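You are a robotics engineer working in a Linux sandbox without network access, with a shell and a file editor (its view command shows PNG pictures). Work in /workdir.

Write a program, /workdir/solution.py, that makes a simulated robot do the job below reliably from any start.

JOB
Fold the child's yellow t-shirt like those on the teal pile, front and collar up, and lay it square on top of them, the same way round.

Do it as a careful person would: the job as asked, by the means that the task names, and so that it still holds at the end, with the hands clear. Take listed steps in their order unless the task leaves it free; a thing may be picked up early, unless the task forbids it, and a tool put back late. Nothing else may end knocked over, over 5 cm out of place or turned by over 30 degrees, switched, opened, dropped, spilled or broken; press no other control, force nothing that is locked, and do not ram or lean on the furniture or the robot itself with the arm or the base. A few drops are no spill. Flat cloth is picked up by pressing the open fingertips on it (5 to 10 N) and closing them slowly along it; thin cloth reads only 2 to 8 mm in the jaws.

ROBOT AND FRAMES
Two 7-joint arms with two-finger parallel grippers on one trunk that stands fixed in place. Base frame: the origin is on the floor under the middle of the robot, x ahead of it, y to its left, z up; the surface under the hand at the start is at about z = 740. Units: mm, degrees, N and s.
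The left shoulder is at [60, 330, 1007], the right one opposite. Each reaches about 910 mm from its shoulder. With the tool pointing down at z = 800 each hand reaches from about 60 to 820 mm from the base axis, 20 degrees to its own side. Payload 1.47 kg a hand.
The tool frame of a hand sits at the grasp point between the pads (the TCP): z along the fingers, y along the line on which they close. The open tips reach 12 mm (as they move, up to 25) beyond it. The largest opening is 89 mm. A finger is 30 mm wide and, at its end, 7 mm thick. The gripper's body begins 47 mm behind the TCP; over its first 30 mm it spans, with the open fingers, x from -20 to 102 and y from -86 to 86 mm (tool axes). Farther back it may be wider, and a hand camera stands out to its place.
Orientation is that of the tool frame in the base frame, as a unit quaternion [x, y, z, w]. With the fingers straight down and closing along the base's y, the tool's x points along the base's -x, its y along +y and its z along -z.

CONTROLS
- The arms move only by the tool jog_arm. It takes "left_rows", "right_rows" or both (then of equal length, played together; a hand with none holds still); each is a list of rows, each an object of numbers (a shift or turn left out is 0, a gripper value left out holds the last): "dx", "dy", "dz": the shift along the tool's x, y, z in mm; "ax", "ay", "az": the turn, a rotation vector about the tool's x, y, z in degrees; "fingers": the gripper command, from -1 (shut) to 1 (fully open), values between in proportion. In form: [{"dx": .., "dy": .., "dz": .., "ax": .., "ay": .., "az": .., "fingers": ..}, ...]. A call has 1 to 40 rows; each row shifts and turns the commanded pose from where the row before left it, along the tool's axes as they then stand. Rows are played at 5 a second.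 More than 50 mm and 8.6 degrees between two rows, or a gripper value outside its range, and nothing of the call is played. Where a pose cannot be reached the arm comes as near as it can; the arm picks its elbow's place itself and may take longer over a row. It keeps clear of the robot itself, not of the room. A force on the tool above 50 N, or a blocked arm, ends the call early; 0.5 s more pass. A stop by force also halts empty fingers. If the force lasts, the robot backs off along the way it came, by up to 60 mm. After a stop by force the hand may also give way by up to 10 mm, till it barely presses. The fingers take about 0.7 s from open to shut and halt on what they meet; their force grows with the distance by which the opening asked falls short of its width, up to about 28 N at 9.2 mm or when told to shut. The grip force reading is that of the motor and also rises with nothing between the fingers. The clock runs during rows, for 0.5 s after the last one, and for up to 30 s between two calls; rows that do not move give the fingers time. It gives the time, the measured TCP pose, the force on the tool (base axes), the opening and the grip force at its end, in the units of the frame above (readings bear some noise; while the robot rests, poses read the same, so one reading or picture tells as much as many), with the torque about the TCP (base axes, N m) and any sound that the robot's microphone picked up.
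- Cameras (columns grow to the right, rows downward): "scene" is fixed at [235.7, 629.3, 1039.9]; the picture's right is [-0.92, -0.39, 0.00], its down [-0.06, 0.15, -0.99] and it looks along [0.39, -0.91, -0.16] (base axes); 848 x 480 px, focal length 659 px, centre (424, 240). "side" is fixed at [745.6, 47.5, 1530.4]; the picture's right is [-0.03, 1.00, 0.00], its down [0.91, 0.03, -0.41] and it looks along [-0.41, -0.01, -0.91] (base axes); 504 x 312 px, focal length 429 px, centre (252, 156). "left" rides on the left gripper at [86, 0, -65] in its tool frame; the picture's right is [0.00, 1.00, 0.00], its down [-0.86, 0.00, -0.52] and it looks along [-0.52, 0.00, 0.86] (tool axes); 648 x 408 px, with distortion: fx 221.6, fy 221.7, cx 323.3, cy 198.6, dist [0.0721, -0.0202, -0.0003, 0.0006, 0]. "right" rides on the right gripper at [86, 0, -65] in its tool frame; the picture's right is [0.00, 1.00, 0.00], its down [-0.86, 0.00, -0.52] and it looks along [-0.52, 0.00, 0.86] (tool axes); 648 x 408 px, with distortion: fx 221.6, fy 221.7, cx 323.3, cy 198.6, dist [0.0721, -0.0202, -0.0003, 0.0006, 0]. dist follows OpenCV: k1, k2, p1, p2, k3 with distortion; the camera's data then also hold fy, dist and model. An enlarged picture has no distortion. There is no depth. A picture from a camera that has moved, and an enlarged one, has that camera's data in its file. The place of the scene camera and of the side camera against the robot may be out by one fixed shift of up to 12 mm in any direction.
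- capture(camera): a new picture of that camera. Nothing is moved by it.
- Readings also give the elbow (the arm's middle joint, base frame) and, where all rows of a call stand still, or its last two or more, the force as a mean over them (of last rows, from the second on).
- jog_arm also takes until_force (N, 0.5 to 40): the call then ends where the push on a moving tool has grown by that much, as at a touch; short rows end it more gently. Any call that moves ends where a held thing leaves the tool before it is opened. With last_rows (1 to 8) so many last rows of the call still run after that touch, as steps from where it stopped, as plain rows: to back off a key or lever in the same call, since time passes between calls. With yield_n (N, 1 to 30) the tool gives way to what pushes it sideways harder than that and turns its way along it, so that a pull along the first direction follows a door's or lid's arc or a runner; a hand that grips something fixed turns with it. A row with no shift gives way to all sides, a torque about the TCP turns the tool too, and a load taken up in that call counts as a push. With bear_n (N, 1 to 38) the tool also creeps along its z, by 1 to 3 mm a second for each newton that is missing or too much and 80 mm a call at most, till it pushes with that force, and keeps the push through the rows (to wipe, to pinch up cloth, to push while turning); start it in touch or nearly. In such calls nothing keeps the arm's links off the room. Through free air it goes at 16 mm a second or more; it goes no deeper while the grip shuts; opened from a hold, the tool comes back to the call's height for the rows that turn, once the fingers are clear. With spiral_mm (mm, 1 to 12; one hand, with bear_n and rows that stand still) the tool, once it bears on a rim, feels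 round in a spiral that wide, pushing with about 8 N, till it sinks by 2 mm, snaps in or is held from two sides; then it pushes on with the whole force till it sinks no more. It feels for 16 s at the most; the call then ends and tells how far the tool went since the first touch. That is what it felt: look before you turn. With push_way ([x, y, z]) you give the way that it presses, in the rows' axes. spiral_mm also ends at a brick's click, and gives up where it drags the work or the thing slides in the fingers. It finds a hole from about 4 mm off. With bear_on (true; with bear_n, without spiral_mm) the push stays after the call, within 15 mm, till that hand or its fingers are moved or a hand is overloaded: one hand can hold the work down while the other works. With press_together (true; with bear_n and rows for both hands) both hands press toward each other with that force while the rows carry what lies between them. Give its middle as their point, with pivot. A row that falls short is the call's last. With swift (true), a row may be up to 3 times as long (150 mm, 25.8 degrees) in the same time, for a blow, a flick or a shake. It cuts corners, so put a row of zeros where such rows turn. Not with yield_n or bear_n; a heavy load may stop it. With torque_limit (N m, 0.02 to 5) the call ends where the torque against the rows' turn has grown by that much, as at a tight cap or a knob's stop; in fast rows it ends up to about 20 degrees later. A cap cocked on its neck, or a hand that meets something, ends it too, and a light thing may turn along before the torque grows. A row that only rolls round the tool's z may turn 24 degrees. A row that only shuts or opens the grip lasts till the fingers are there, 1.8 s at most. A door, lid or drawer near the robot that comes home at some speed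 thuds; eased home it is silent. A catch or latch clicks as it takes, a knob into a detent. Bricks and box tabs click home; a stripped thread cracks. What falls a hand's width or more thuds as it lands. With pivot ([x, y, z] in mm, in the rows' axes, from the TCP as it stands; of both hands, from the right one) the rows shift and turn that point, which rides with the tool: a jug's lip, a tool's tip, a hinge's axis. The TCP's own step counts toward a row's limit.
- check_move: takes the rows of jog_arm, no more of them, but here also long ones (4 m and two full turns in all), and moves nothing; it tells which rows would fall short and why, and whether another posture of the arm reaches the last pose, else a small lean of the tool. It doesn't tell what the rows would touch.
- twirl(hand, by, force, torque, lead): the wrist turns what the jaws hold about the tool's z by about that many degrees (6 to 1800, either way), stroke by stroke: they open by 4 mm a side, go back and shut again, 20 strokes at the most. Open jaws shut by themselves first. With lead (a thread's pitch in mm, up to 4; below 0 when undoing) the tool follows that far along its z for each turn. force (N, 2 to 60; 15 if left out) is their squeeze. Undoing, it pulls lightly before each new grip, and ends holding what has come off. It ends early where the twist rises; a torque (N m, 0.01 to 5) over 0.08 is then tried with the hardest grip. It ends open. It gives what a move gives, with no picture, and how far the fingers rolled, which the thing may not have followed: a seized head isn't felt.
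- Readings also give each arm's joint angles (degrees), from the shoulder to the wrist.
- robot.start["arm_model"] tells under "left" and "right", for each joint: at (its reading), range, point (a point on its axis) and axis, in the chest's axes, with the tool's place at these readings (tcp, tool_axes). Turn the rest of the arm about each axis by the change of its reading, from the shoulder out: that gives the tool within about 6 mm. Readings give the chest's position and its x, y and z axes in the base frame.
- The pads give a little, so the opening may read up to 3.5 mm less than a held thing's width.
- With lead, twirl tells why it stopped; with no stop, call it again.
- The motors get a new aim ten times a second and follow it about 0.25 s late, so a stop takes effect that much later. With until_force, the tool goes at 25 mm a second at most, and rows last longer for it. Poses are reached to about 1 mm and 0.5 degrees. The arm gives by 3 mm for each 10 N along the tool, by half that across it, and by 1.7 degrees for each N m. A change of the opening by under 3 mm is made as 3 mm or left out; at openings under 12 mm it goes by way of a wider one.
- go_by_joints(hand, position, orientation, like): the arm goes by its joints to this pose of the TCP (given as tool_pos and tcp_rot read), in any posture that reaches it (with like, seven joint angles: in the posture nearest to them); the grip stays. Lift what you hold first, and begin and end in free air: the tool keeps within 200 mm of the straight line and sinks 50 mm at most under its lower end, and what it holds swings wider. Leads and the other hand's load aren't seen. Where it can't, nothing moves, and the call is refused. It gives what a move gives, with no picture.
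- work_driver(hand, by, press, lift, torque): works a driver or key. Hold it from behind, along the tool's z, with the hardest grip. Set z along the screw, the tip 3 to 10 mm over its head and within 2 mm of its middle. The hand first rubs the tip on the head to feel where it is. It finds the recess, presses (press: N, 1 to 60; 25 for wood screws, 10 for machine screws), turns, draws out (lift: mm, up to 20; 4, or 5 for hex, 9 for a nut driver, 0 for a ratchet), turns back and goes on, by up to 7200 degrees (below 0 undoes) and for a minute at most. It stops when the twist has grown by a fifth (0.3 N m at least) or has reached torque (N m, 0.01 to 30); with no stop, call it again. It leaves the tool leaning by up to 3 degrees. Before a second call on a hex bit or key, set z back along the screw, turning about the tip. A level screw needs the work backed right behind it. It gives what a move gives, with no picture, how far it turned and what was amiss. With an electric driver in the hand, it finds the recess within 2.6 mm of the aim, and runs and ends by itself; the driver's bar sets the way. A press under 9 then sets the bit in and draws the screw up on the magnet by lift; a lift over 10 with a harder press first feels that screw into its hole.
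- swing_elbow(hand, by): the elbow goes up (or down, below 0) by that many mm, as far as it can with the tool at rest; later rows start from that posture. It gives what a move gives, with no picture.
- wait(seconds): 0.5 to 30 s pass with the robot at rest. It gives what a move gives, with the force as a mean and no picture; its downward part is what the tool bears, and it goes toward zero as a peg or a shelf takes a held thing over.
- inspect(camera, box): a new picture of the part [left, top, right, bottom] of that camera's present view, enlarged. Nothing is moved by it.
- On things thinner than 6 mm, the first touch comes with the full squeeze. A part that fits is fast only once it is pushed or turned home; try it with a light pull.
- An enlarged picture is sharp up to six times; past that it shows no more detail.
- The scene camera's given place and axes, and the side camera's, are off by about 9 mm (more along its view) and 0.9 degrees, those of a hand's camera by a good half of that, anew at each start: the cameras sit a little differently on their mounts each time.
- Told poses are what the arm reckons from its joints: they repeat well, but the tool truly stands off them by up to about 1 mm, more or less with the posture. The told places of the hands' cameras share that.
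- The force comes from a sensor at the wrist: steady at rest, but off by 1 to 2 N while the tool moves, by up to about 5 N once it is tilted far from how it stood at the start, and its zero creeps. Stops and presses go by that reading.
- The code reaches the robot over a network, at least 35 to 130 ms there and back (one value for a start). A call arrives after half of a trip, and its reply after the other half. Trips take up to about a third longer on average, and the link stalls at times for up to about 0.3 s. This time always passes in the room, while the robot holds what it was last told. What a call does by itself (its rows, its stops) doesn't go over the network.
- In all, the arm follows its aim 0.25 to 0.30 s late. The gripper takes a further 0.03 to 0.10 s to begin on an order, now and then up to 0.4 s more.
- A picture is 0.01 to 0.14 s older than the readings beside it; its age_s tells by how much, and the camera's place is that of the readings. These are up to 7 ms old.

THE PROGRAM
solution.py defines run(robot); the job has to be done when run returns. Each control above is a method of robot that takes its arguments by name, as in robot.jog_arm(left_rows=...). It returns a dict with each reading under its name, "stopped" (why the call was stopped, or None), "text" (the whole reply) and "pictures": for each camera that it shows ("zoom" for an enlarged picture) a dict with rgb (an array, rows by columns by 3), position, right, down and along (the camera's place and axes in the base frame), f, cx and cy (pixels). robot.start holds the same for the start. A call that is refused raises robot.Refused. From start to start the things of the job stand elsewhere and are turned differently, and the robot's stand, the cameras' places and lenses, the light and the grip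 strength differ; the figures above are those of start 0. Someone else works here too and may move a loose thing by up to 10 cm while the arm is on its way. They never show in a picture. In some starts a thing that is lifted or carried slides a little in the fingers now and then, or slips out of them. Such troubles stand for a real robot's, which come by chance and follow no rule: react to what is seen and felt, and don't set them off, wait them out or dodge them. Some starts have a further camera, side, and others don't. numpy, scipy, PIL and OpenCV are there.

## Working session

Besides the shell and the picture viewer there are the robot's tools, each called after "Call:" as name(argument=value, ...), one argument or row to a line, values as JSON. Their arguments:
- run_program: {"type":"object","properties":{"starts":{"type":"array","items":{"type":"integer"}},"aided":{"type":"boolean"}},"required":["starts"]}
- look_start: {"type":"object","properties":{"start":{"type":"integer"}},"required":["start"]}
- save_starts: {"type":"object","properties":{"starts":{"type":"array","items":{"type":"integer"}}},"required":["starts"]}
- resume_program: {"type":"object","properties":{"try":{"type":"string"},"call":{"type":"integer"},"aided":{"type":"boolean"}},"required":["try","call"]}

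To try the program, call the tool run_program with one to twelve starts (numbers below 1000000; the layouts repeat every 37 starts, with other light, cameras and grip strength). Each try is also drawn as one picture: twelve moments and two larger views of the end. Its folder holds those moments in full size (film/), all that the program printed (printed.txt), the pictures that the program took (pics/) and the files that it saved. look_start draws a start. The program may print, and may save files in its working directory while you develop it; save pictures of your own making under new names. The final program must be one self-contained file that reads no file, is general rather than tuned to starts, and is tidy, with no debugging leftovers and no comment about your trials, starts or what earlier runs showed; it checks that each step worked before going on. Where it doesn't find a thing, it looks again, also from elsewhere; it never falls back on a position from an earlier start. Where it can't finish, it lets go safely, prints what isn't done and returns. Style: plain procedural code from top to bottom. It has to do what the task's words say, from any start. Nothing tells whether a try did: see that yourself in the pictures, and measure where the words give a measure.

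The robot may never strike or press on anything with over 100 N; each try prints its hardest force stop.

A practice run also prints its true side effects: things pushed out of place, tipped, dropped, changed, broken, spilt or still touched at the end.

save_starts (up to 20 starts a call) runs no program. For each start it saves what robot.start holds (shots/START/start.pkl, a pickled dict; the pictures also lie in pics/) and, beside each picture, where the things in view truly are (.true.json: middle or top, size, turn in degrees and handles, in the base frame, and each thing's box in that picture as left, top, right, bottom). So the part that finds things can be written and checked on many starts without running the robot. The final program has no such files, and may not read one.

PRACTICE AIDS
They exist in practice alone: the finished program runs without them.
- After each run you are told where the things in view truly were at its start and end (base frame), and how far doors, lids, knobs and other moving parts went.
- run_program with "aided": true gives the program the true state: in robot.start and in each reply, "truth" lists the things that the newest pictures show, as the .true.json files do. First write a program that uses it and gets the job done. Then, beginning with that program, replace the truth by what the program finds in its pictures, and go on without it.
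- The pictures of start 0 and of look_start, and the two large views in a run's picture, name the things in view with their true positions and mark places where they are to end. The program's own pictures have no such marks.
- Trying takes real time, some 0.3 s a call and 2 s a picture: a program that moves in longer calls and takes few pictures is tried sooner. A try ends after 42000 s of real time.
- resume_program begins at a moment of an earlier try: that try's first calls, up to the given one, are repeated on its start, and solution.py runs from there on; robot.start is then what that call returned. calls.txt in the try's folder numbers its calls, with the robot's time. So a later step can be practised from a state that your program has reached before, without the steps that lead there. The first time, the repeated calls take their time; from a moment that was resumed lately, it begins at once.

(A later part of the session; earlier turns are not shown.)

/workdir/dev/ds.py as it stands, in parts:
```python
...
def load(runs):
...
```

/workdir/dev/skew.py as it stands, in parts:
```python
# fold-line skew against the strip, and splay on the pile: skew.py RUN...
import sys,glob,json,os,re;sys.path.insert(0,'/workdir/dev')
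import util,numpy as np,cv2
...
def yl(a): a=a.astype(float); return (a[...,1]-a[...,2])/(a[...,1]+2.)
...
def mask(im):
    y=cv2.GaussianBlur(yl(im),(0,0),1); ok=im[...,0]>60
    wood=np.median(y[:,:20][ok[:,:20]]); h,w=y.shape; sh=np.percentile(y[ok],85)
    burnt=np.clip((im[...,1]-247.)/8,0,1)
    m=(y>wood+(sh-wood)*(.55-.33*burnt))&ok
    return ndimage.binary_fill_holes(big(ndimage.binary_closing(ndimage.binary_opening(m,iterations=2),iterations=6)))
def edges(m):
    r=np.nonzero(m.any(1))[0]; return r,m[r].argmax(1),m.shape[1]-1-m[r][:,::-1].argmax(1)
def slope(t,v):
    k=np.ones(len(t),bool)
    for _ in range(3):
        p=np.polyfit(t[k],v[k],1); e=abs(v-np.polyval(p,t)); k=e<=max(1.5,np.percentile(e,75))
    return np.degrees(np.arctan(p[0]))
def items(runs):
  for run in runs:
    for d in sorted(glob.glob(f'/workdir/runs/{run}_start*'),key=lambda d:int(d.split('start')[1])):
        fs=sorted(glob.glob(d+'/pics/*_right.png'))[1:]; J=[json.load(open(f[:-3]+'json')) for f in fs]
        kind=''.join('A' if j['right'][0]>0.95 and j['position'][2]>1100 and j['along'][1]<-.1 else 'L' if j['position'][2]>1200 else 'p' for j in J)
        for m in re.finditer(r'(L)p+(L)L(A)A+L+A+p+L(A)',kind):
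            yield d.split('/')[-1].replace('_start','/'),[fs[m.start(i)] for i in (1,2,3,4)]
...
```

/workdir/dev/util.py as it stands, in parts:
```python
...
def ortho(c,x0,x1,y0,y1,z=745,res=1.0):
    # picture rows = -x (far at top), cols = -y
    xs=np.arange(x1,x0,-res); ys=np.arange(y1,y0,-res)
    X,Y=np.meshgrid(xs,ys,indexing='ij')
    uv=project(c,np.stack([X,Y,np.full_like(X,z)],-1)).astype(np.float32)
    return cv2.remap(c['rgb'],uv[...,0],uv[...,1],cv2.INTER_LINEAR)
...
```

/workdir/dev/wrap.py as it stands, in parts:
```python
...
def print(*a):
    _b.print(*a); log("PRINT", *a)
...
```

View /workdir/view/a.png

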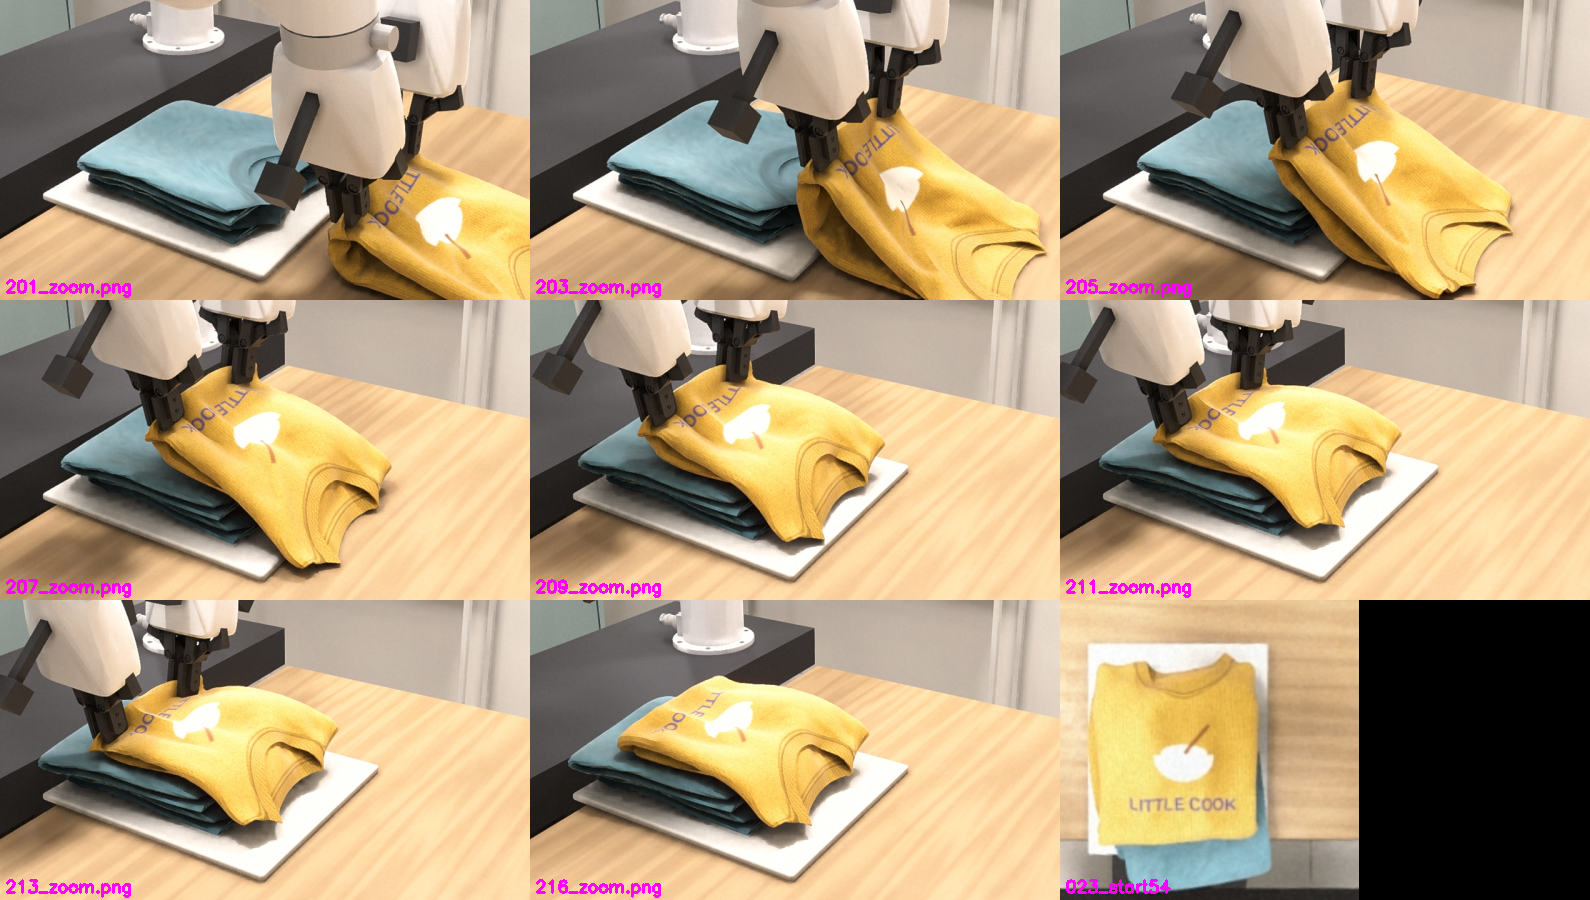

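```bash
cd /workdir && cat > dev/letter.py <<'EOF'
import sys;sys.path.insert(0,'/workdir/dev')
from skew import *
def letter(im,m):
    y=cv2.GaussianBlur(yl(im),(0,0),1.2).astype('f4'); r,a,b=edges(m)
    c=((a+b)[-60]/2,r[-1]-55.); best=[]
    for t in np.arange(-12,12.1,.25):
        M=cv2.getRotationMatrix2D(c,-t,1); w=cv2.warpAffine(y,M,y.shape[::-1])
        rows=w[int(c[1])-35:int(c[1])+35,int(c[0])-70:int(c[0])+70].mean(1); best.append((np.sum(np.diff(rows)**2),t))
    return max(best)[1]
R=[]
for name,f in items(sys.argv[1:]):
    c=[util.load(x) for x in f]; near=c[0]['position'][0]+86-135
    r,a,b=edges(mask(util.ortho(c[0],near+10,near+560,-170,170,748,1))); sw=np.median((b-a)[170:360]); out=[]
    for cam,z in ((c[2],756),(c[3],798)):
        p=cam['position'][:2]+[0,-35]; im=util.ortho(cam,p[0]-170,p[0]+170,p[1]-170,p[1]+170,z,1); m=mask(im)
        (_,_),(w,h),an=cv2.minAreaRect(np.argwhere(m)[:,::-1].astype('f4'))
        r,a,b=edges(m); k=(r>r[-1]-170)&(r<r[-1]-30)
        out+=[letter(im,m),slope(r[k],(a+b)[k]/2),min(w,h)]
    R.append([sw]+out); print(name,'strip %d | table letters %+.1f axis %+.1f box %d | pile letters %+.1f axis %+.1f box %d'%(sw,*out),'growth %+d'%(out[5]-sw),'letters-axis %+.1f'%(out[3]-out[4]))
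R=np.array(R); g=R[:,6]-R[:,0]
print('corr growth ~ |pile letters|',np.corrcoef(g,abs(R[:,4]-np.median(R[:,4])))[0,1],'~|letters-axis|',np.corrcoef(g,abs(R[:,4]-R[:,5]))[0,1],'sd letters',R[:,4].std())
EOF
python dev/letter.py 016 019 020 021 | sort -t'h' -k2 -n | cut -c1-150
```

```text
020/28 strip 193 | table letters +0.0 axis -0.6 box 201 | pile letters +0.0 axis -1.7 box 190 growth -2 letters-axis +1.7
016/0 strip 184 | table letters +0.0 axis +1.3 box 194 | pile letters +3.2 axis -0.1 box 194 growth +10 letters-axis +3.3
016/10 strip 176 | table letters +2.5 axis +0.5 box 198 | pile letters +3.2 axis -0.4 box 190 growth +14 letters-axis +3.7
016/11 strip 178 | table letters +4.2 axis +1.4 box 189 | pile letters +4.0 axis +0.8 box 185 growth +7 letters-axis +3.2
016/12 strip 182 | table letters +12.0 axis +8.4 box 208 | pile letters +6.2 axis -0.2 box 205 growth +23 letters-axis +6.5
016/2 strip 174 | table letters -3.5 axis +1.4 box 185 | pile letters -1.0 axis +3.9 box 189 growth +15 letters-axis -4.9
016/3 strip 175 | table letters +12.0 axis +4.7 box 181 | pile letters +5.8 axis +1.4 box 180 growth +5 letters-axis +4.4
016/4 strip 179 | table letters -1.2 axis +1.0 box 191 | pile letters +1.8 axis +1.4 box 188 growth +9 letters-axis +0.4
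016/7 strip 186 | table letters +3.8 axis +3.0 box 204 | pile letters +8.2 axis +0.2 box 216 growth +30 letters-axis +8.0
016/8 strip 175 | table letters +5.0 axis +1.6 box 184 | pile letters +5.0 axis +4.1 box 193 growth +18 letters-axis +0.9
016/9 strip 177 | table letters +5.5 axis +2.6 box 191 | pile letters +1.0 axis -1.8 box 205 growth +28 letters-axis +2.8
019/14 strip 180 | table letters +0.0 axis +1.5 box 185 | pile letters +0.8 axis +2.0 box 188 growth +8 letters-axis -1.2
019/17 strip 180 | table letters -3.2 axis -4.3 box 193 | pile letters +3.0 axis +2.6 box 193 growth +13 letters-axis +0.4
019/20 strip 183 | table letters -5.2 axis -1.5 box 198 | pile letters -12.0 axis -10.4 box 192 growth +9 letters-axis -1.6
019/21 strip 183 | table letters +7.0 axis -0.2 box 193 | pile letters -1.0 axis -6.7 box 196 growth +13 letters-axis +5.7
019/23 strip 186 | table letters -1.5 axis -3.2 box 206 | pile letters +3.5 axis +0.8 box 212 growth +26 letters-axis +2.7
019/30 strip 184 | table letters +10.0 axis +3.9 box 189 | pile letters +6.0 axis +2.7 box 221 growth +37 letters-axis +3.3
020/26 strip 177 | table letters -1.0 axis +1.0 box 186 | pile letters +2.0 axis +5.1 box 195 growth +18 letters-axis -3.1
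020/27 strip 182 | table letters +8.2 axis +1.0 box 193 | pile letters +7.0 axis -1.0 box 193 growth +11 letters-axis +8.0
020/29 strip 178 | table letters +5.5 axis +7.1 box 193 | pile letters +5.0 axis +0.7 box 205 growth +27 letters-axis +4.3
020/31 strip 183 | table letters +2.2 axis -0.4 box 197 | pile letters +6.8 axis +1.2 box 190 growth +7 letters-axis +5.5
020/32 strip 178 | table letters +6.5 axis -0.4 box 187 | pile letters +1.0 axis -3.2 box 197 growth +19 letters-axis +4.2
020/33 strip 185 | table letters +1.0 axis -0.1 box 199 | pile letters +1.5 axis -0.4 box 206 growth +21 letters-axis +1.9
020/35 strip 163 | table letters +1.2 axis +1.2 box 169 | pile letters -8.0 axis -8.4 box 178 growth +15 letters-axis +0.4
020/36 strip 181 | table letters +1.0 axis +2.6 box 196 | pile letters +2.5 axis +0.1 box 182 growth +1 letters-axis +2.4
021/52 strip 172 | table letters -1.2 axis -1.5 box 182 | pile letters +0.0 axis +1.6 box 185 growth +13 letters-axis -1.6
021/53 strip 176 | table letters -1.2 axis -1.6 box 184 | pile letters +3.2 axis -0.7 box 182 growth +6 letters-axis +3.9
021/54 strip 185 | table letters +2.2 axis +0.3 box 188 | pile letters +0.0 axis +2.0 box 214 growth +29 letters-axis -2.0
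021/55 strip 170 | table letters +0.0 axis +2.1 box 186 | pile letters +2.5 axis +1.1 box 179 growth +9 letters-axis +1.4
021/56 strip 181 | table letters +2.0 axis +0.0 box 191 | pile letters +1.8 axis -0.2 box 194 growth +13 letters-axis +1.9
021/57 strip 180 | table letters -1.0 axis -0.1 box 189 | pile letters +2.8 axis +3.1 box 193 growth +13 letters-axis -0.4
021/58 strip 184 | table letters +3.2 axis +1.7 box 200 | pile letters -2.0 axis -1.4 box 207 growth +23 letters-axis -0.6
021/59 strip 176 | table letters -5.0 axis -2.1 box 188 | pile letters -3.8 axis -1.1 box 189 growth +13 letters-axis -2.6
021/60 strip 179 | table letters +5.5 axis +4.0 box 190 | pile letters +4.0 axis -3.0 box 199 growth +20 letters-axis +7.0
021/61 strip 182 | table letters +6.0 axis +2.9 box 190 | pile letters +1.8 axis +1.2 box 190 growth +8 letters-axis +0.5
021/62 strip 181 | table letters +1.8 axis +3.4 box 189 | pile letters -2.5 axis -2.2 box 195 growth +14 letters-axis -0.3
021/63 strip 177 | table letters +4.0 axis +4.3 box 183 | pile letters +2.5 axis +1.2 box 190 growth +13 letters-axis +1.3
corr growth ~ |pile letters| 0.05397896568687933 ~|letters-axis| 0.2149053107989878 sd letters 3.9162619138213826
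```

```bash
cd /workdir && ls src dev | head -80 && wc -l src/* && cat src/d_fold.py
```

```text
dev:
after.py
build.py
cal1.py
cal2.py
dry.py
ds.py
e1.py
e2.py
e3.py
e4.py
e5.py
ed.py
f1.py
f2.py
f3.py
f4.py
f5.py
f6.py
fin.py
final_021.py
flap.py
hang.py
kin.py
kin2.py
letter.py
lib0.py
looks.py
pk.py
pv.py
r1.py
rb.sh
rv.py
rview.py
seg1.py
skew.py
survey.py
survey2.py
sv.py
t1.py
t2.py
t3.py
t4.py
t5.py
tl.py
tline.py
tr.py
trace.py
undef.py
util.py
v0.py
v1.py
wrap.py
x1.py
x2.py

src:
a_core.py
b_see.py
c_hands.py
d_fold.py
  321 src/a_core.py
  267 src/b_see.py
  371 src/c_hands.py
  216 src/d_fold.py
 1175 total


# ---------------------------------------------------------------- folding

def arch(hand, point, inward, land, rise, lean, toward, clear=0.0, count=6, roll=0.0):
    """Waypoints that turn what the hand holds over the line through that point, rolling the fingers along."""
    start = S["pose"][hand]["at"]
    radius = max((point - start) @ inward, 15)
    return [within_reach(hand, start + radius * (1 - np.cos(angle)) * inward,
                         (rise * radius + clear) * np.sin(angle) + land * min(1, angle + 0.3),
                         lean - roll * angle / np.pi * inward, toward)
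            for angle in np.linspace(0, np.pi, count + 1)[1:]]


def side_by_side(places, inward):
    """Grips for hands that work close together: cameras outward and wrists leaning apart."""
    places = sorted(places, key=lambda place: -place[1])
    across = left_of(inward) * np.sign(inward[0])
    return {hand: {"edge": place, "inward": inward, "yaw": SIDE[hand] * 270, "lean": -SIDE[hand] * 12 * across}
            for hand, place in zip(HANDS, places)}


def fold_side(side):
    """Fold onto the back whatever of that side, its sleeve or its hem's corner, lies beyond the fold's line.

    The hand of that side takes the sleeve. It waits halfway till the other arm, which reaches across
    to the hem's corner, is out of its way.
    """
    origin, axis, body = S["frame"]
    along, edges = profile(opened(look()["cloth"], 14), origin, axis)
    if len(along) < SHIRT_LENGTH - 50:
        raise Spoilt("the shirt is bunched up")
    outward, reach, from_hem = side * left_of(axis), side * edges[side], along - along[0]
    if side == 1:
        line = side * np.median(edges[-side][40:230]) + (body + S["size"][0]) / 2 + 4
    else:
        line = side * np.median(edges[-side][130:360]) + S["size"][0] + 3
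    sleeve = np.argmax(np.where(along > along[-1] - 190, reach + 0.1 * along, -np.inf)) - 9
    corner = np.argmax(reach > np.median(reach[(from_hem > 20) & (from_hem < 80)]) - 20) + 20
    own, other = HANDS if outward[1] > 0 else HANDS[::-1]
    leans = {own: -15 * axis, other: np.zeros(2)}
    grips = {hand: {"edge": origin + along[i] * axis + reach[i] * outward, "inward": -outward, "yaw": 0,
                    "lean": leans[hand]} for hand, i in ((own, sleeve), (other, corner)) if reach[i] > line + 14}
    if not grips:
        return True
    pinch(grips, gap=26, inset=3)
    ways = {own: arch(own, origin + line * outward, -outward, 18, 0.7, leans[own], axis, count=8),
            other: arch(other, origin + (line - 4) * outward, -outward, 12, 0.7, leans[other], axis,
                        clear=10, count=5, roll=35)}
    if other in grips:
        carry({hand: ways[hand][:5] for hand in grips}, step=25)
        let_go({other: -outward})
        carry({other: [within_reach(other, np.array([S["near"] + 330, S["line"] + SIDE[other] * 230]), 150)]})
    if own in grips:
        carry({own: ways[own][5 * (other in grips):]}, step=35)
        let_go({own: -outward}, sweep=25)
    return False


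def fold_in_half():
    """Lay the collar end of the strip over its hem end."""
    view = look()
    strip = box_of(view["cloth"])
    if strip["length"] < SHIRT_LENGTH - 60:
        return True
    if abs(strip["width"] + 7 - S["size"][0]) > 25 or strip["sticks out"] > 25 or strip["axis"][0] < 0.95:
        raise Spoilt("the sides are not folded straight")
    axis = -strip["axis"]
    hem = strip["middle"] - axis * strip["length"] / 2
    along, shoulders = np.arange(200.0, 500), []
    for side in (1, -1):
        start = hem + side * (strip["width"] / 2 - 20) * left_of(axis)
        inside = cut(view["cloth"], patch(start, axis, along, np.zeros(1)))[:, 0] > 0.5
        shoulders.append(start + (along * inside).max() * axis)
    grips = side_by_side(shoulders, -axis)
    pinch(grips, gap=36, inset=0, height=18)
    line = hem + (strip["length"] - S["size"][1] - 26) * axis
    carry({hand: arch(hand, line, -axis, 20, 0.55, grips[hand]["lean"], axis) for hand in HANDS}, step=25)
    let_go({hand: -axis for hand in HANDS}, sweep=45)
    return False


# ---------------------------------------------------------------- the pile

def slide_pile(k, goal, loaded=False):
    """Push the pile's board along x (k = 0) or y (k = 1) to that place, with the sides of the right fingers."""
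    if loaded:
        S["pile"]["middle"] = from_above(packet_in, [S["pile"]["middle"], S["home"]])["middle"]
    else:
        find_pile()
    middle = S["pile"]["middle"]
    distance, way = abs(goal - middle[k]), np.sign(goal - middle[k]) * np.eye(2)[k]
    under_shoulder = way[0] > 0 and middle[1] < SHOULDER["right"][1] + 130
    if distance < 20 or under_shoulder:
        return True
    S.setdefault("home", middle)
    start = middle - way * (BOARD[k] / 2 + 15)
    stand_aside("left")
    go({"right": [{"up": 200}, {"at": start - 28 * way, "yaw": -(-bearing(way) % 360), "gap": 46, "lean": np.zeros(2)},
                  {"up": 110}]})
    go({"right": [{"up": 2}]}, step=5, until_force=6)
    go({"right": [{"at": start + distance * way}]}, step=18)
    S["pile"]["middle"] = middle + distance * way
    go({"right": [{"at": start + (distance - 20) * way, "up": 8}]})
    go({"right": [{"up": 200}]})
    return False


def draw_onto_pile(packet):
    """Take the folded shirt by its fold and draw it over the pile's far edge until it lies on top.

    If it already lies partly on the pile, it is first lifted clear and lowered beyond that edge.
    """
    pile, axis = S["pile"], packet["axis"]
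    fold = packet["middle"] - axis * packet["length"] / 2
    edge = pile["middle"] + pile["axis"] * pile["length"] / 2
    beside = (fold - edge) @ pile["axis"] > 30
    grips = side_by_side([fold + side * (packet["width"] / 2 - 26) * left_of(axis) for side in (1, -1)], axis)
    withdraw()
    pinch(grips, gap=32, inset=3, height=30 if beside else PILE_TOP + 50, outlined=beside)
    leans = {hand: grips[hand]["lean"] for hand in HANDS}
    middle, half, angle = span()
    if beside:
        stages, path = [abreast(middle - 12 * axis, half, angle, PILE_TOP + 5, leans)], [(25, 90)]
    else:
        stages, path = [abreast(middle + 70 * axis, half, angle, PILE_TOP + 190, leans)], [(75, 240), (35, 170)]
    end = 23 - pile["length"]
    path += [(-50, 135), (end + 75, 125), (end + 28, 78), (end + 6, 38), (end, 12)]
    square = bearing(pile["axis"]) + 90
    stages += [abreast(edge + x * pile["axis"], half, square, PILE_TOP + up, leans) for x, up in path]
    carry(in_turn(*stages), step=16)
    let_go({hand: -pile["axis"] for hand in HANDS}, gap=36)
    move({hand: [within_reach(hand, S["pose"][hand]["at"] + [0, SIDE[hand] * 40], 220, S["pose"][hand]["lean"])]
          for hand in HANDS})


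def lay_on_pile(slack):
    """One step toward the folded shirt lying square on the pile, which is brought to where both hands reach it."""
    packet, pile = find_packet(), S["pile"]
    flaw = flaw_of(packet, 1.4 if "home" in S else slack)
    if flaw:
        raise Spoilt(flaw)
    fold = packet["middle"] - packet["axis"] * packet["length"] / 2
    if packet["loaded"]:
        pile["middle"] = pile_under(packet)
        turn = bearing(packet["axis"]) - bearing(pile["axis"])
        if np.abs(packet["middle"] - pile["middle"]).max() < 17 and abs(turn) < 7:
            return True
    apart = fold[0] - pile["middle"][0] > BOARD[0] / 2 or fold[1] - pile["middle"][1] > BOARD[1]
    if apart and abs(fold[1] - find_pile()["middle"][1]) > 50:
        front = fold[0] - 28 - BOARD[0] / 2
        if front < max(S["near"] + 55, TRUNK_CLEAR + 110):
            raise Spoilt("there is no room for the pile in front of it")
        if front < S["pile"]["middle"][0]:
            see_through(slide_pile, 4, 0, front)
        see_through(slide_pile, 4, 1, fold[1])
    else:
        draw_onto_pile(packet)
    return False


def clear_pile():
    """Take the shirt off the pile and out of the way of its board."""
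    heap_up(490)
    return look()["outline"][:, 0].min() > S["pile"]["middle"][0] + BOARD[0] / 2


def put_pile_back(loaded):
    """Return the pile to its place, if it was moved; a shirt that went on badly is taken off first."""
    if "home" in S:
        if not loaded:
            see_through(clear_pile, 4)
        for k in (0, 1):
            see_through(slide_pile, 4, k, S["home"][k], loaded)
        del S["home"]


# ---------------------------------------------------------------- the job

def fold_and_stack(slack, again):
    """One go at the whole job; tells whether the shirt then lies on the pile."""
    S.update(leeway=1.0, lifts=0, drawn=None)
    try:
        if again:
            see_through(heap_up, 3, 270)
        see_through(flatten, 14)
        see_through(fold_side, 4, 1)
        see_through(fold_side, 4, -1)
        see_through(fold_in_half, 4)
        see_through(lay_on_pile, 6, slack)
    except Spoilt as reason:
        print(f"The shirt has to be spread again: {reason}.")
        return False
    return True


def run(robot):
    S.update(robot=robot, read=dict(robot.start), table={}, mount={}, pose={}, colours={}, refuges={},
             near=240.0, line=0.0)
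    for hand in HANDS:
        S["table"][hand], S["mount"][hand], S["pose"][hand] = 740.0, (np.zeros(3), np.zeros(3)), lookout(hand)
        adopt_reading(hand)
    stacked = False
    try:
        see_through(prepare, 3)
        for attempt, slack in enumerate((1.0, 1.2, 1.4, 1.4)):
            stacked = fold_and_stack(slack, again=attempt > 0)
            put_pile_back(stacked)
            if stacked:
                break
    except (Spoilt, Lost) as reason:
        print(f"Giving up: {reason}.")
    set_down()
    print("The shirt lies folded on the pile." if stacked else "Not done: the shirt does not lie folded on the pile.")
    if "home" in S:
        print("Not done: the pile is not back in its place.")
```

```bash
cd /workdir && cat src/c_hands.py
```

```text
# ---------------------------------------------------------------- looking round

def lookout(hand):
    """The pose from which a hand's camera overlooks the work."""
    return {"at": np.array([S["near"] + 135, S["line"] + SIDE[hand] * 150]), "up": 390.0,
            "yaw": 0.0, "lean": np.zeros(2), "gap": OPEN}


def withdraw(hands=HANDS):
    """Raise the empty hands to where their cameras overlook the work, and undo any twist in the arms."""
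    ways = {}
    for hand in hands:
        pose, goal = S["pose"][hand], lookout(hand)
        ways[hand] = [within_reach(hand, pose["at"], max(pose["up"], 110), pose["lean"]),
                      dict(goal, yaw=pose["yaw"] - np.clip(pose["yaw"], -40, 40)), goal]
    arrived = move(ways)
    for hand in hands:
        inward = -SIDE[hand] * bearing(lookout(hand)["at"] - SHOULDER[hand])
        if not arrived or abs(reading(hand, "joint angles")[0] - inward) > 25:
            reset_posture(hand, lookout(hand))


def stand_aside(hand):
    """Take a withdrawn hand out of the other's way."""
    go({hand: [{"at": np.array([S["near"] + 100, SIDE[hand] * 480])}]})


def look():
    """Survey the table; if the shirt is not wholly in view, from further places as well."""
    withdraw()
    cameras = [shoot(hand) for hand in HANDS]
    view = survey(cameras)
    for shift in ([-50, 130], [150, 0], [20, 300]):
        if view is not None and not view["cut off"]:
            break
        move({hand: [{"at": lookout(hand)["at"] + np.array(shift) * [1, SIDE[hand]], "yaw": SIDE[hand] * 15}]
              for hand in HANDS})
        cameras += [shoot(hand) for hand in HANDS]
        view = survey(cameras)
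        withdraw()
    if view is None:
        raise Lost("the shirt is not in view")
    return view


def from_above(find, places):
    """What `find` makes of a picture from straight above it, looking over these places in turn."""
    for place in places:
        for _ in range(3):
            over = within_reach("right", place - [0, 50], 330, np.array([0.0, 20.0]))
            move({"right": [dict(over, yaw=-90, gap=OPEN)]})
            found = find(shoot("right"), place)
            if found is None:
                break
            if np.linalg.norm(found["middle"] - place) < 50:
                return found
            place = found["middle"]
    raise Setback("nothing like it is in view")


def find_pile():
    """The pile as seen from straight above, looked for first where it last was."""
    last = [S["pile"]["middle"]] if "pile" in S else []
    S["pile"] = from_above(pile_in, last + [np.array([S["near"] + 230, y]) for y in (-480, -250, -20)])
    return S["pile"]


def find_packet():
    """The folded shirt as seen from straight above."""
    seen = look()["outline"]
    return from_above(packet_in, [(seen.min(0) + seen.max(0)) / 2, S["pile"]["middle"]])


def gauge(hand, view):
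    """On a bare spot of the table, measure the hand's camera mount and the table's height."""
    room = ndimage.distance_transform_edt(view["wood"]) * CELL
    wanted = np.array([S["near"] + 120, view["outline"][:, 1].mean() + SIDE[hand] * 210])
    merit = np.minimum(room, 100) - 0.15 * np.linalg.norm(map_points() - wanted, axis=-1)
    spot = map_points()[np.unravel_index(merit.argmax(), merit.shape)]
    move({hand: [{"at": spot, "up": 170, "yaw": SIDE[hand] * 10}, {"up": 110}]})
    colour, seen = sample(shoot(hand), patch(spot, heading(10), np.arange(-25.0, 26), np.arange(-60.0, 61)), 0.0)
    mounted = touched = False
    if (shirt_score(hand, colour)[seen] < 0).mean() > 0.9:
        move({hand: [{"up": 18}]})
        mounted = measure_mount(hand)
        move({hand: [{"up": 14, "gap": 30, "rows": 3}]})
        touched = not move({hand: [{"up": -15}]}, step=3, until_force=4)
    if touched:
        S["table"][hand] += S["pose"][hand]["up"] + 0.3 * reading(hand, "wrist_force")[2]
        adopt_reading(hand)
    withdraw([hand])
    return mounted and touched


def prepare():
    """Bring the arms into a known posture, gauge both hands, measure the pile and choose where to work."""
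    for hand in HANDS:
        reset_posture(hand, lookout(hand))
    view = look()
    S["near"], left_edge = table_edges(view)
    for hand in HANDS:
        if not gauge(hand, view) and not gauge(hand, look()):
            print(f"The {hand} hand could not be gauged; going on with its nominal figures.")
    pile = find_pile()
    S["size"] = (pile["width"] + 8, pile["length"] + 11)
    S["line"] = max(min(0.0, left_edge - 250), pile["middle"][1] + 400)
    if pile["neck"] < 3:
        print("The collars on the pile do not seem to point away from the robot.")
    return True


# ---------------------------------------------------------------- handling cloth

def pinch(grips, gap, inset, height=10.0, gather=True, outlined=True):
    """Pinch up the cloth's edge; a hand that closes on nothing tries once more, a little farther in.

    A grip gives a point on the edge, the way inward, the wished yaw and perhaps a lean. Where the
    edge is outlined against the table, its place is checked from close by before it is taken.
    With `gather` the inner finger stands still, so that the cloth is not drawn outward. After a
    setback the bite is larger.
    """
    ways, places, hover = {}, {}, height + 55
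    gap, inset = gap + 6 * min(S["setbacks"], 2), inset + 4 * min(S["setbacks"], 2)
    for hand, grip in grips.items():
        place = places[hand] = grip["edge"] + (gap / 2 + inset) * grip["inward"]
        yaw, lean = yaw_for(hand, grip["inward"], place, grip["yaw"]), grip.get("lean", np.zeros(2))
        if abs(yaw) > 225:   # rolled round in rows, the wrist would drag the elbow toward the other arm
            reset_posture(hand, dict(S["pose"][hand], yaw=yaw))
        crosses = len(grips) > 1 and SIDE[hand] * place[1] < -60
        before = (np.array([place[0], 0.0]), hover + 10) if crosses else (place, max(150, hover))
        ways[hand] = [{"yaw": yaw - np.clip(yaw - S["pose"][hand]["yaw"], -40, 40), "lean": np.zeros(2)},
                      dict(within_reach(hand, *before, lean), yaw=yaw, gap=gap), within_reach(hand, place, hover, lean)]
    for deeper in (0, 7):
        if not move(ways):
            raise Setback("the edge is out of reach")
        for hand, grip in grips.items():
            camera = shoot(hand)
            edges = [(-grip["inward"], gap / 2 + inset + deeper)] if outlined else []
            for outward, wanted in edges + grip.get("beside", []):
                distance = edge_distance(camera, places[hand], outward)
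                if distance is None or abs(distance - wanted) > 25 + deeper:
                    raise Setback("the edge is not where it was seen")
                places[hand] = places[hand] + (distance - wanted) * outward
            sideways = abs(unit(places[hand] - SHOULDER[hand]) @ grip["inward"]) < 0.75
            low = within_reach(hand, places[hand], height, grip.get("lean", np.zeros(2)),
                               left_of(grip["inward"]) if sideways else None)
            ways[hand] = [dict(low, up=low["up"] + 10), low]
        if not move(ways):
            raise Setback("something is in the way of the fingers")
        if height > 40:
            move({hand: [{"up": 15}] for hand in grips}, step=5, until_force=5)
        sinking = 5 + int(max(S["pose"][hand]["up"] for hand in grips) / 4)
        move({hand: [{"rows": sinking}, {"at": places[hand] + gather * gap / 2 * grip["inward"], "gap": 0, "rows": 6},
                     {"rows": 2}] for hand, grip in grips.items()}, bear_n=7)
        for hand in grips:
            pose = S["pose"][hand]
            S["refuges"][hand] = [{"at": pose["at"], "up": pose["up"] + 5, "lean": pose["lean"]}]
        grips = {hand: grip for hand, grip in grips.items() if reading(hand, "gripper_width") < 1.0}
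        if not grips:
            return
        ways = {hand: [dict(ways[hand][0], up=ways[hand][0]["up"] + 45), {"gap": gap, "rows": 3}] for hand in grips}
    raise Setback("the fingers closed on nothing")


def holds(hand):
    return S["pose"][hand]["gap"] < 1 and reading(hand, "gripper_width") > 0.3


def carry(ways, **options):
    """Move with cloth in the hands, which has to stay there."""
    for hand, way in ways.items():
        if way[-1].get("up", np.inf) < 75:
            S["refuges"][hand].append(way[-1])
    arrived = move(ways, **options)
    stopped = S["read"]["stopped"] or ""
    if "held thing" in stopped or any(S["pose"][hand]["gap"] < 1 and not holds(hand) for hand in ways):
        raise Setback("the cloth slipped from the fingers")
    if not arrived and not (stopped and "until_force" in options):
        raise Setback("the way is blocked")


def let_go(onward, gap=34.0, sweep=0.0):
    """Open the fingers, draw them a little onward (farther, to unroll an edge) and lift them off the cloth."""
    ways = {}
    for hand, way in onward.items():
        at, lean = S["pose"][hand]["at"], S["pose"][hand]["lean"]
        up = S["pose"][hand]["up"] + gap / 2 * np.sin(np.radians(abs(lean @ way)))
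        ways[hand] = [{"at": at + 8 * way, "up": up, "gap": gap, "rows": 3},
                      dict(within_reach(hand, at + (12 + sweep) * way, up, lean), up=up, rows=2),
                      within_reach(hand, at + (16 + sweep - 0.7 * lean @ way) * way, up + 40, lean)]
    move(ways, step=20)


def set_down():
    """Clear the empty hands away and lay what is still held where it came from or was to go, whichever is nearer."""
    holding = [hand for hand in HANDS if holds(hand)]
    for hand in HANDS:
        if hand not in holding:
            if S["pose"][hand]["gap"] < 1:
                let_go({hand: np.zeros(2)})
            withdraw([hand])
    if holding:
        ways, ends = {}, {}
        for hand in holding:
            pose = S["pose"][hand]
            end = ends[hand] = min(S["refuges"][hand], key=lambda place: np.linalg.norm(place["at"] - pose["at"]))
            over = end["up"] + min(40, np.linalg.norm(end["at"] - pose["at"]))
            ways[hand] = [{"up": max(pose["up"], over)}, dict(end, up=over)]
        move(ways, step=25)
        move({hand: [{"up": ends[hand]["up"]}] for hand in holding}, step=5, until_force=5)
        let_go({hand: np.zeros(2) for hand in holding})
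        withdraw(holding)


def see_through(step, tries, *arguments):
    """Repeat a step until it finds, on a fresh look, that its work is done."""
    S["setbacks"] = 0
    for _ in range(tries):
        try:
            if step(*arguments):
                return
            S["setbacks"] = 0
        except (Setback, S["robot"].Refused) as setback:
            print(f"Setback in {step.__name__}: {setback}.")
            S["setbacks"] += 1
            set_down()
    raise Spoilt(f"{step.__name__} did not succeed")


def abreast(middle, half, angle, up, leans=None):
    """Waypoints with the left hand on that bearing from the middle and the right one opposite."""
    across = S["pose"]["left"]["at"] - S["pose"]["right"]["at"]
    turn = (angle - bearing(across) + 180) % 360 - 180
    leans = leans or {hand: np.zeros(2) for hand in HANDS}
    return {hand: dict(within_reach(hand, middle + SIDE[hand] * half * heading(angle), up, leans[hand]),
                       yaw=S["pose"][hand]["yaw"] + turn) for hand in HANDS}


def in_turn(*stages):
    return {hand: [stage[hand] for stage in stages] for hand in HANDS}


def span():
    """The middle between the hands, half their distance and the left one's bearing from there."""
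    left, right = S["pose"]["left"]["at"], S["pose"]["right"]["at"]
    return (left + right) / 2, np.linalg.norm(left - right) / 2, bearing(left - right)


# ---------------------------------------------------------------- spreading the shirt

def hang_by(ends):
    """Take the shirt by these two points, hang it up and stretch it between the hands."""
    inward = unit(ends[1] - ends[0])
    turn = (270 - bearing(-inward)) % 360 - 180
    pinch({hand: {"edge": end, "inward": SIDE[hand] * inward, "yaw": SIDE[hand] * 180 - turn}
           for hand, end in zip(HANDS, ends)}, gap=30, inset=-8, height=16, gather=False)
    middle, half, angle = span()
    aloft = np.array([S["near"] + 200, S["line"]])
    carry(in_turn(abreast(middle, half, angle, 40), abreast(aloft, min(half, 190), 90, 440)))
    carry(in_turn(abreast(aloft, 270, 90, 440)), step=10, until_force=2.5)


def faces_robot():
    """Whether the hanging shirt turns its print to the robot; the cameras are on the other side."""
    middle, half, angle = span()
    carry(in_turn(abreast(middle, half - 8, angle, 440, {hand: -SIDE[hand] * 28 * heading(angle) for hand in HANDS})))
    down, across = np.meshgrid(np.arange(20.0, 170), np.arange(-60.0, 61), indexing="ij")
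    chest = middle + across[..., None] * heading(angle)
    return max(lettering(*sample(shoot(hand), chest, 440 - down)) for hand in HANDS) < 0.125


def change_hands():
    """Put the hanging shirt down turned by a quarter, and take each of its ends with the other hand."""
    middle, half = np.array([S["near"] + 235, S["line"]]), min(span()[1] - 5, 215)
    lowering = [abreast(middle + [0, y], half - 10, 0, up) for y, up in ((80, 330), (-50, 40), (-60, 7))]
    carry(in_turn(abreast(middle, half, 45, 380), *lowering))
    let_go({hand: SIDE[hand] * heading(0) for hand in HANDS})
    points = outline(largest_blob(opened(look()["cloth"], 12)))
    aside = np.abs(points[:, 1] - middle[1] + 60)
    hang_by([points[np.argmax(way * points[:, 0] - 0.3 * aside)] for way in (-1, 1)])


def spread(ends, ordered, stroke):
    """Stretch the shirt between these two points and draw it out over the table, on its front.

    If they are `ordered`, the first belongs in the left hand. The shoulders of a shirt taken up from its
    front hang down on that side and would end up under it; with `stroke` they are opened over the
    table's edge. Gives the side on which the first point comes to lie.
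    """
    side = 1 if ends[0][1] > ends[1][1] else -1
    hang_by(ends[::side])
    wide = span()[1] > SLEEVE_REACH - 25
    wrong_way = side == -1 if ordered else wide and not faces_robot()
    if wrong_way:
        change_hands()
        side = -side
    half, edge = span()[1] - 5, np.array([S["near"], S["line"]])
    path = [(440, 400), (450, 335), (270, 185)]
    if wide and stroke:
        path += [(30, 125), (-45, 110), (-45, 20), (50, 14), (65, 7)]
    else:
        path += [(68, 30), (40, 7)] if wide else [(108, 30), (80, 7)]
    carry(in_turn(*[abreast(edge + [x, 0], half, 90, up) for x, up in path]), step=40)
    let_go({hand: SIDE[hand] * heading(90) for hand in HANDS})
    return side


def unfold_collar(hem):
    """Raise the hem till the shoulders, which lie doubled over the back, fall open, and draw the shirt out flat."""
    corners = sorted(hem["corners"], key=lambda corner: -corner[1])
    across = unit(corners[0] - corners[1])
    pinch({hand: {"edge": corner - 18 * SIDE[hand] * across, "inward": hem["axis"], "yaw": SIDE[hand] * 180,
                  "beside": [(SIDE[hand] * across, 18)]} for hand, corner in zip(HANDS, corners)}, gap=28, inset=-4)
    middle, half, angle = span()
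    to_fold = (hem["length"] - 20) * hem["axis"]
    path = ((0.05, 60), (0.35, 217), (0.9, 310), (1.09, 310))
    carry(in_turn(*[abreast(middle + share * to_fold, half, angle, up) for share, up in path]), step=30)
    top, end = span()[0], np.array([max(S["near"] + 415, 678), S["line"]])
    path = ((0.25, 270), (0.55, 155), (0.85, 30), (1, 7))
    carry(in_turn(*[abreast(top + share * (end - top), half, 90, up) for share, up in path]), step=35)
    let_go({hand: heading(0) for hand in HANDS})


def heap_up(distance):
    """Lift the shirt by its middle with one hand and put it down loosely, that far from the table's edge."""
    depth = ndimage.distance_transform_edt(look()["cloth"] & (MAP_X > max(S["near"], TRUNK_CLEAR))[:, None])
    if not depth.any():
        raise Lost("the shirt is no longer on the table")
    middle = map_points()[np.unravel_index(depth.argmax(), depth.shape)]
    hand, other = HANDS if middle[1] > 60 else HANDS[::-1]
    stand_aside(other)
    pinch({hand: {"edge": middle - [0, 20], "inward": heading(90), "yaw": 0}},
          gap=40, inset=0, height=120, gather=False, outlined=False)
    goal = np.array([S["near"] + distance, S["line"] + SIDE[hand] * 40])
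    carry({hand: [within_reach(hand, place, up) for place, up in ((middle, 380), (goal, 330), (goal, 60))]}, step=30)
    let_go({hand: np.zeros(2)}, gap=50)
    withdraw([hand])
    return True


def flatten():
    """One step toward the shirt lying flat on its front with its hem away from the robot."""
    view, drawn = look(), S.pop("drawn", None)
    hem = find_hem(view)
    back_up = hem is not None and not shows_front(view, hem)
    facing = back_up and hem["axis"][0] < -0.85
    if facing and hem["length"] > SHIRT_LENGTH - 35:
        origin, axis, _ = S["frame"] = centre_line(view, hem)
        in_place = axis[0] < -0.98 and abs(origin[1] - S["line"]) < 70 and 400 < origin[0] - S["near"] < 520
        if in_place and rumple(view, origin, axis) < S["leeway"]:
            return True
        S["leeway"] += 0.25
    elif facing and S["lifts"] < (2 if hem["length"] < 340 else 1):
        S["lifts"] += 1
        unfold_collar(hem)
        return False
    S["lifts"] = 0
    tips = sleeve_tips(view, hem) if hem else None
    ends = tips or far_ends(view, drawn)
    if S["setbacks"] >= 2 or min(end[0] for end in ends) < max(S["near"] + 10, TRUNK_CLEAR):
        S["setbacks"] = 0
        heap_up(270)
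    elif tips:
        spread(tips if back_up else tips[::-1], ordered=True, stroke=facing)
        S["drawn"] = 0
    else:
        side = spread(ends, ordered=False, stroke=False)
        S["drawn"] = 0 if drawn is None else side
    return False
```

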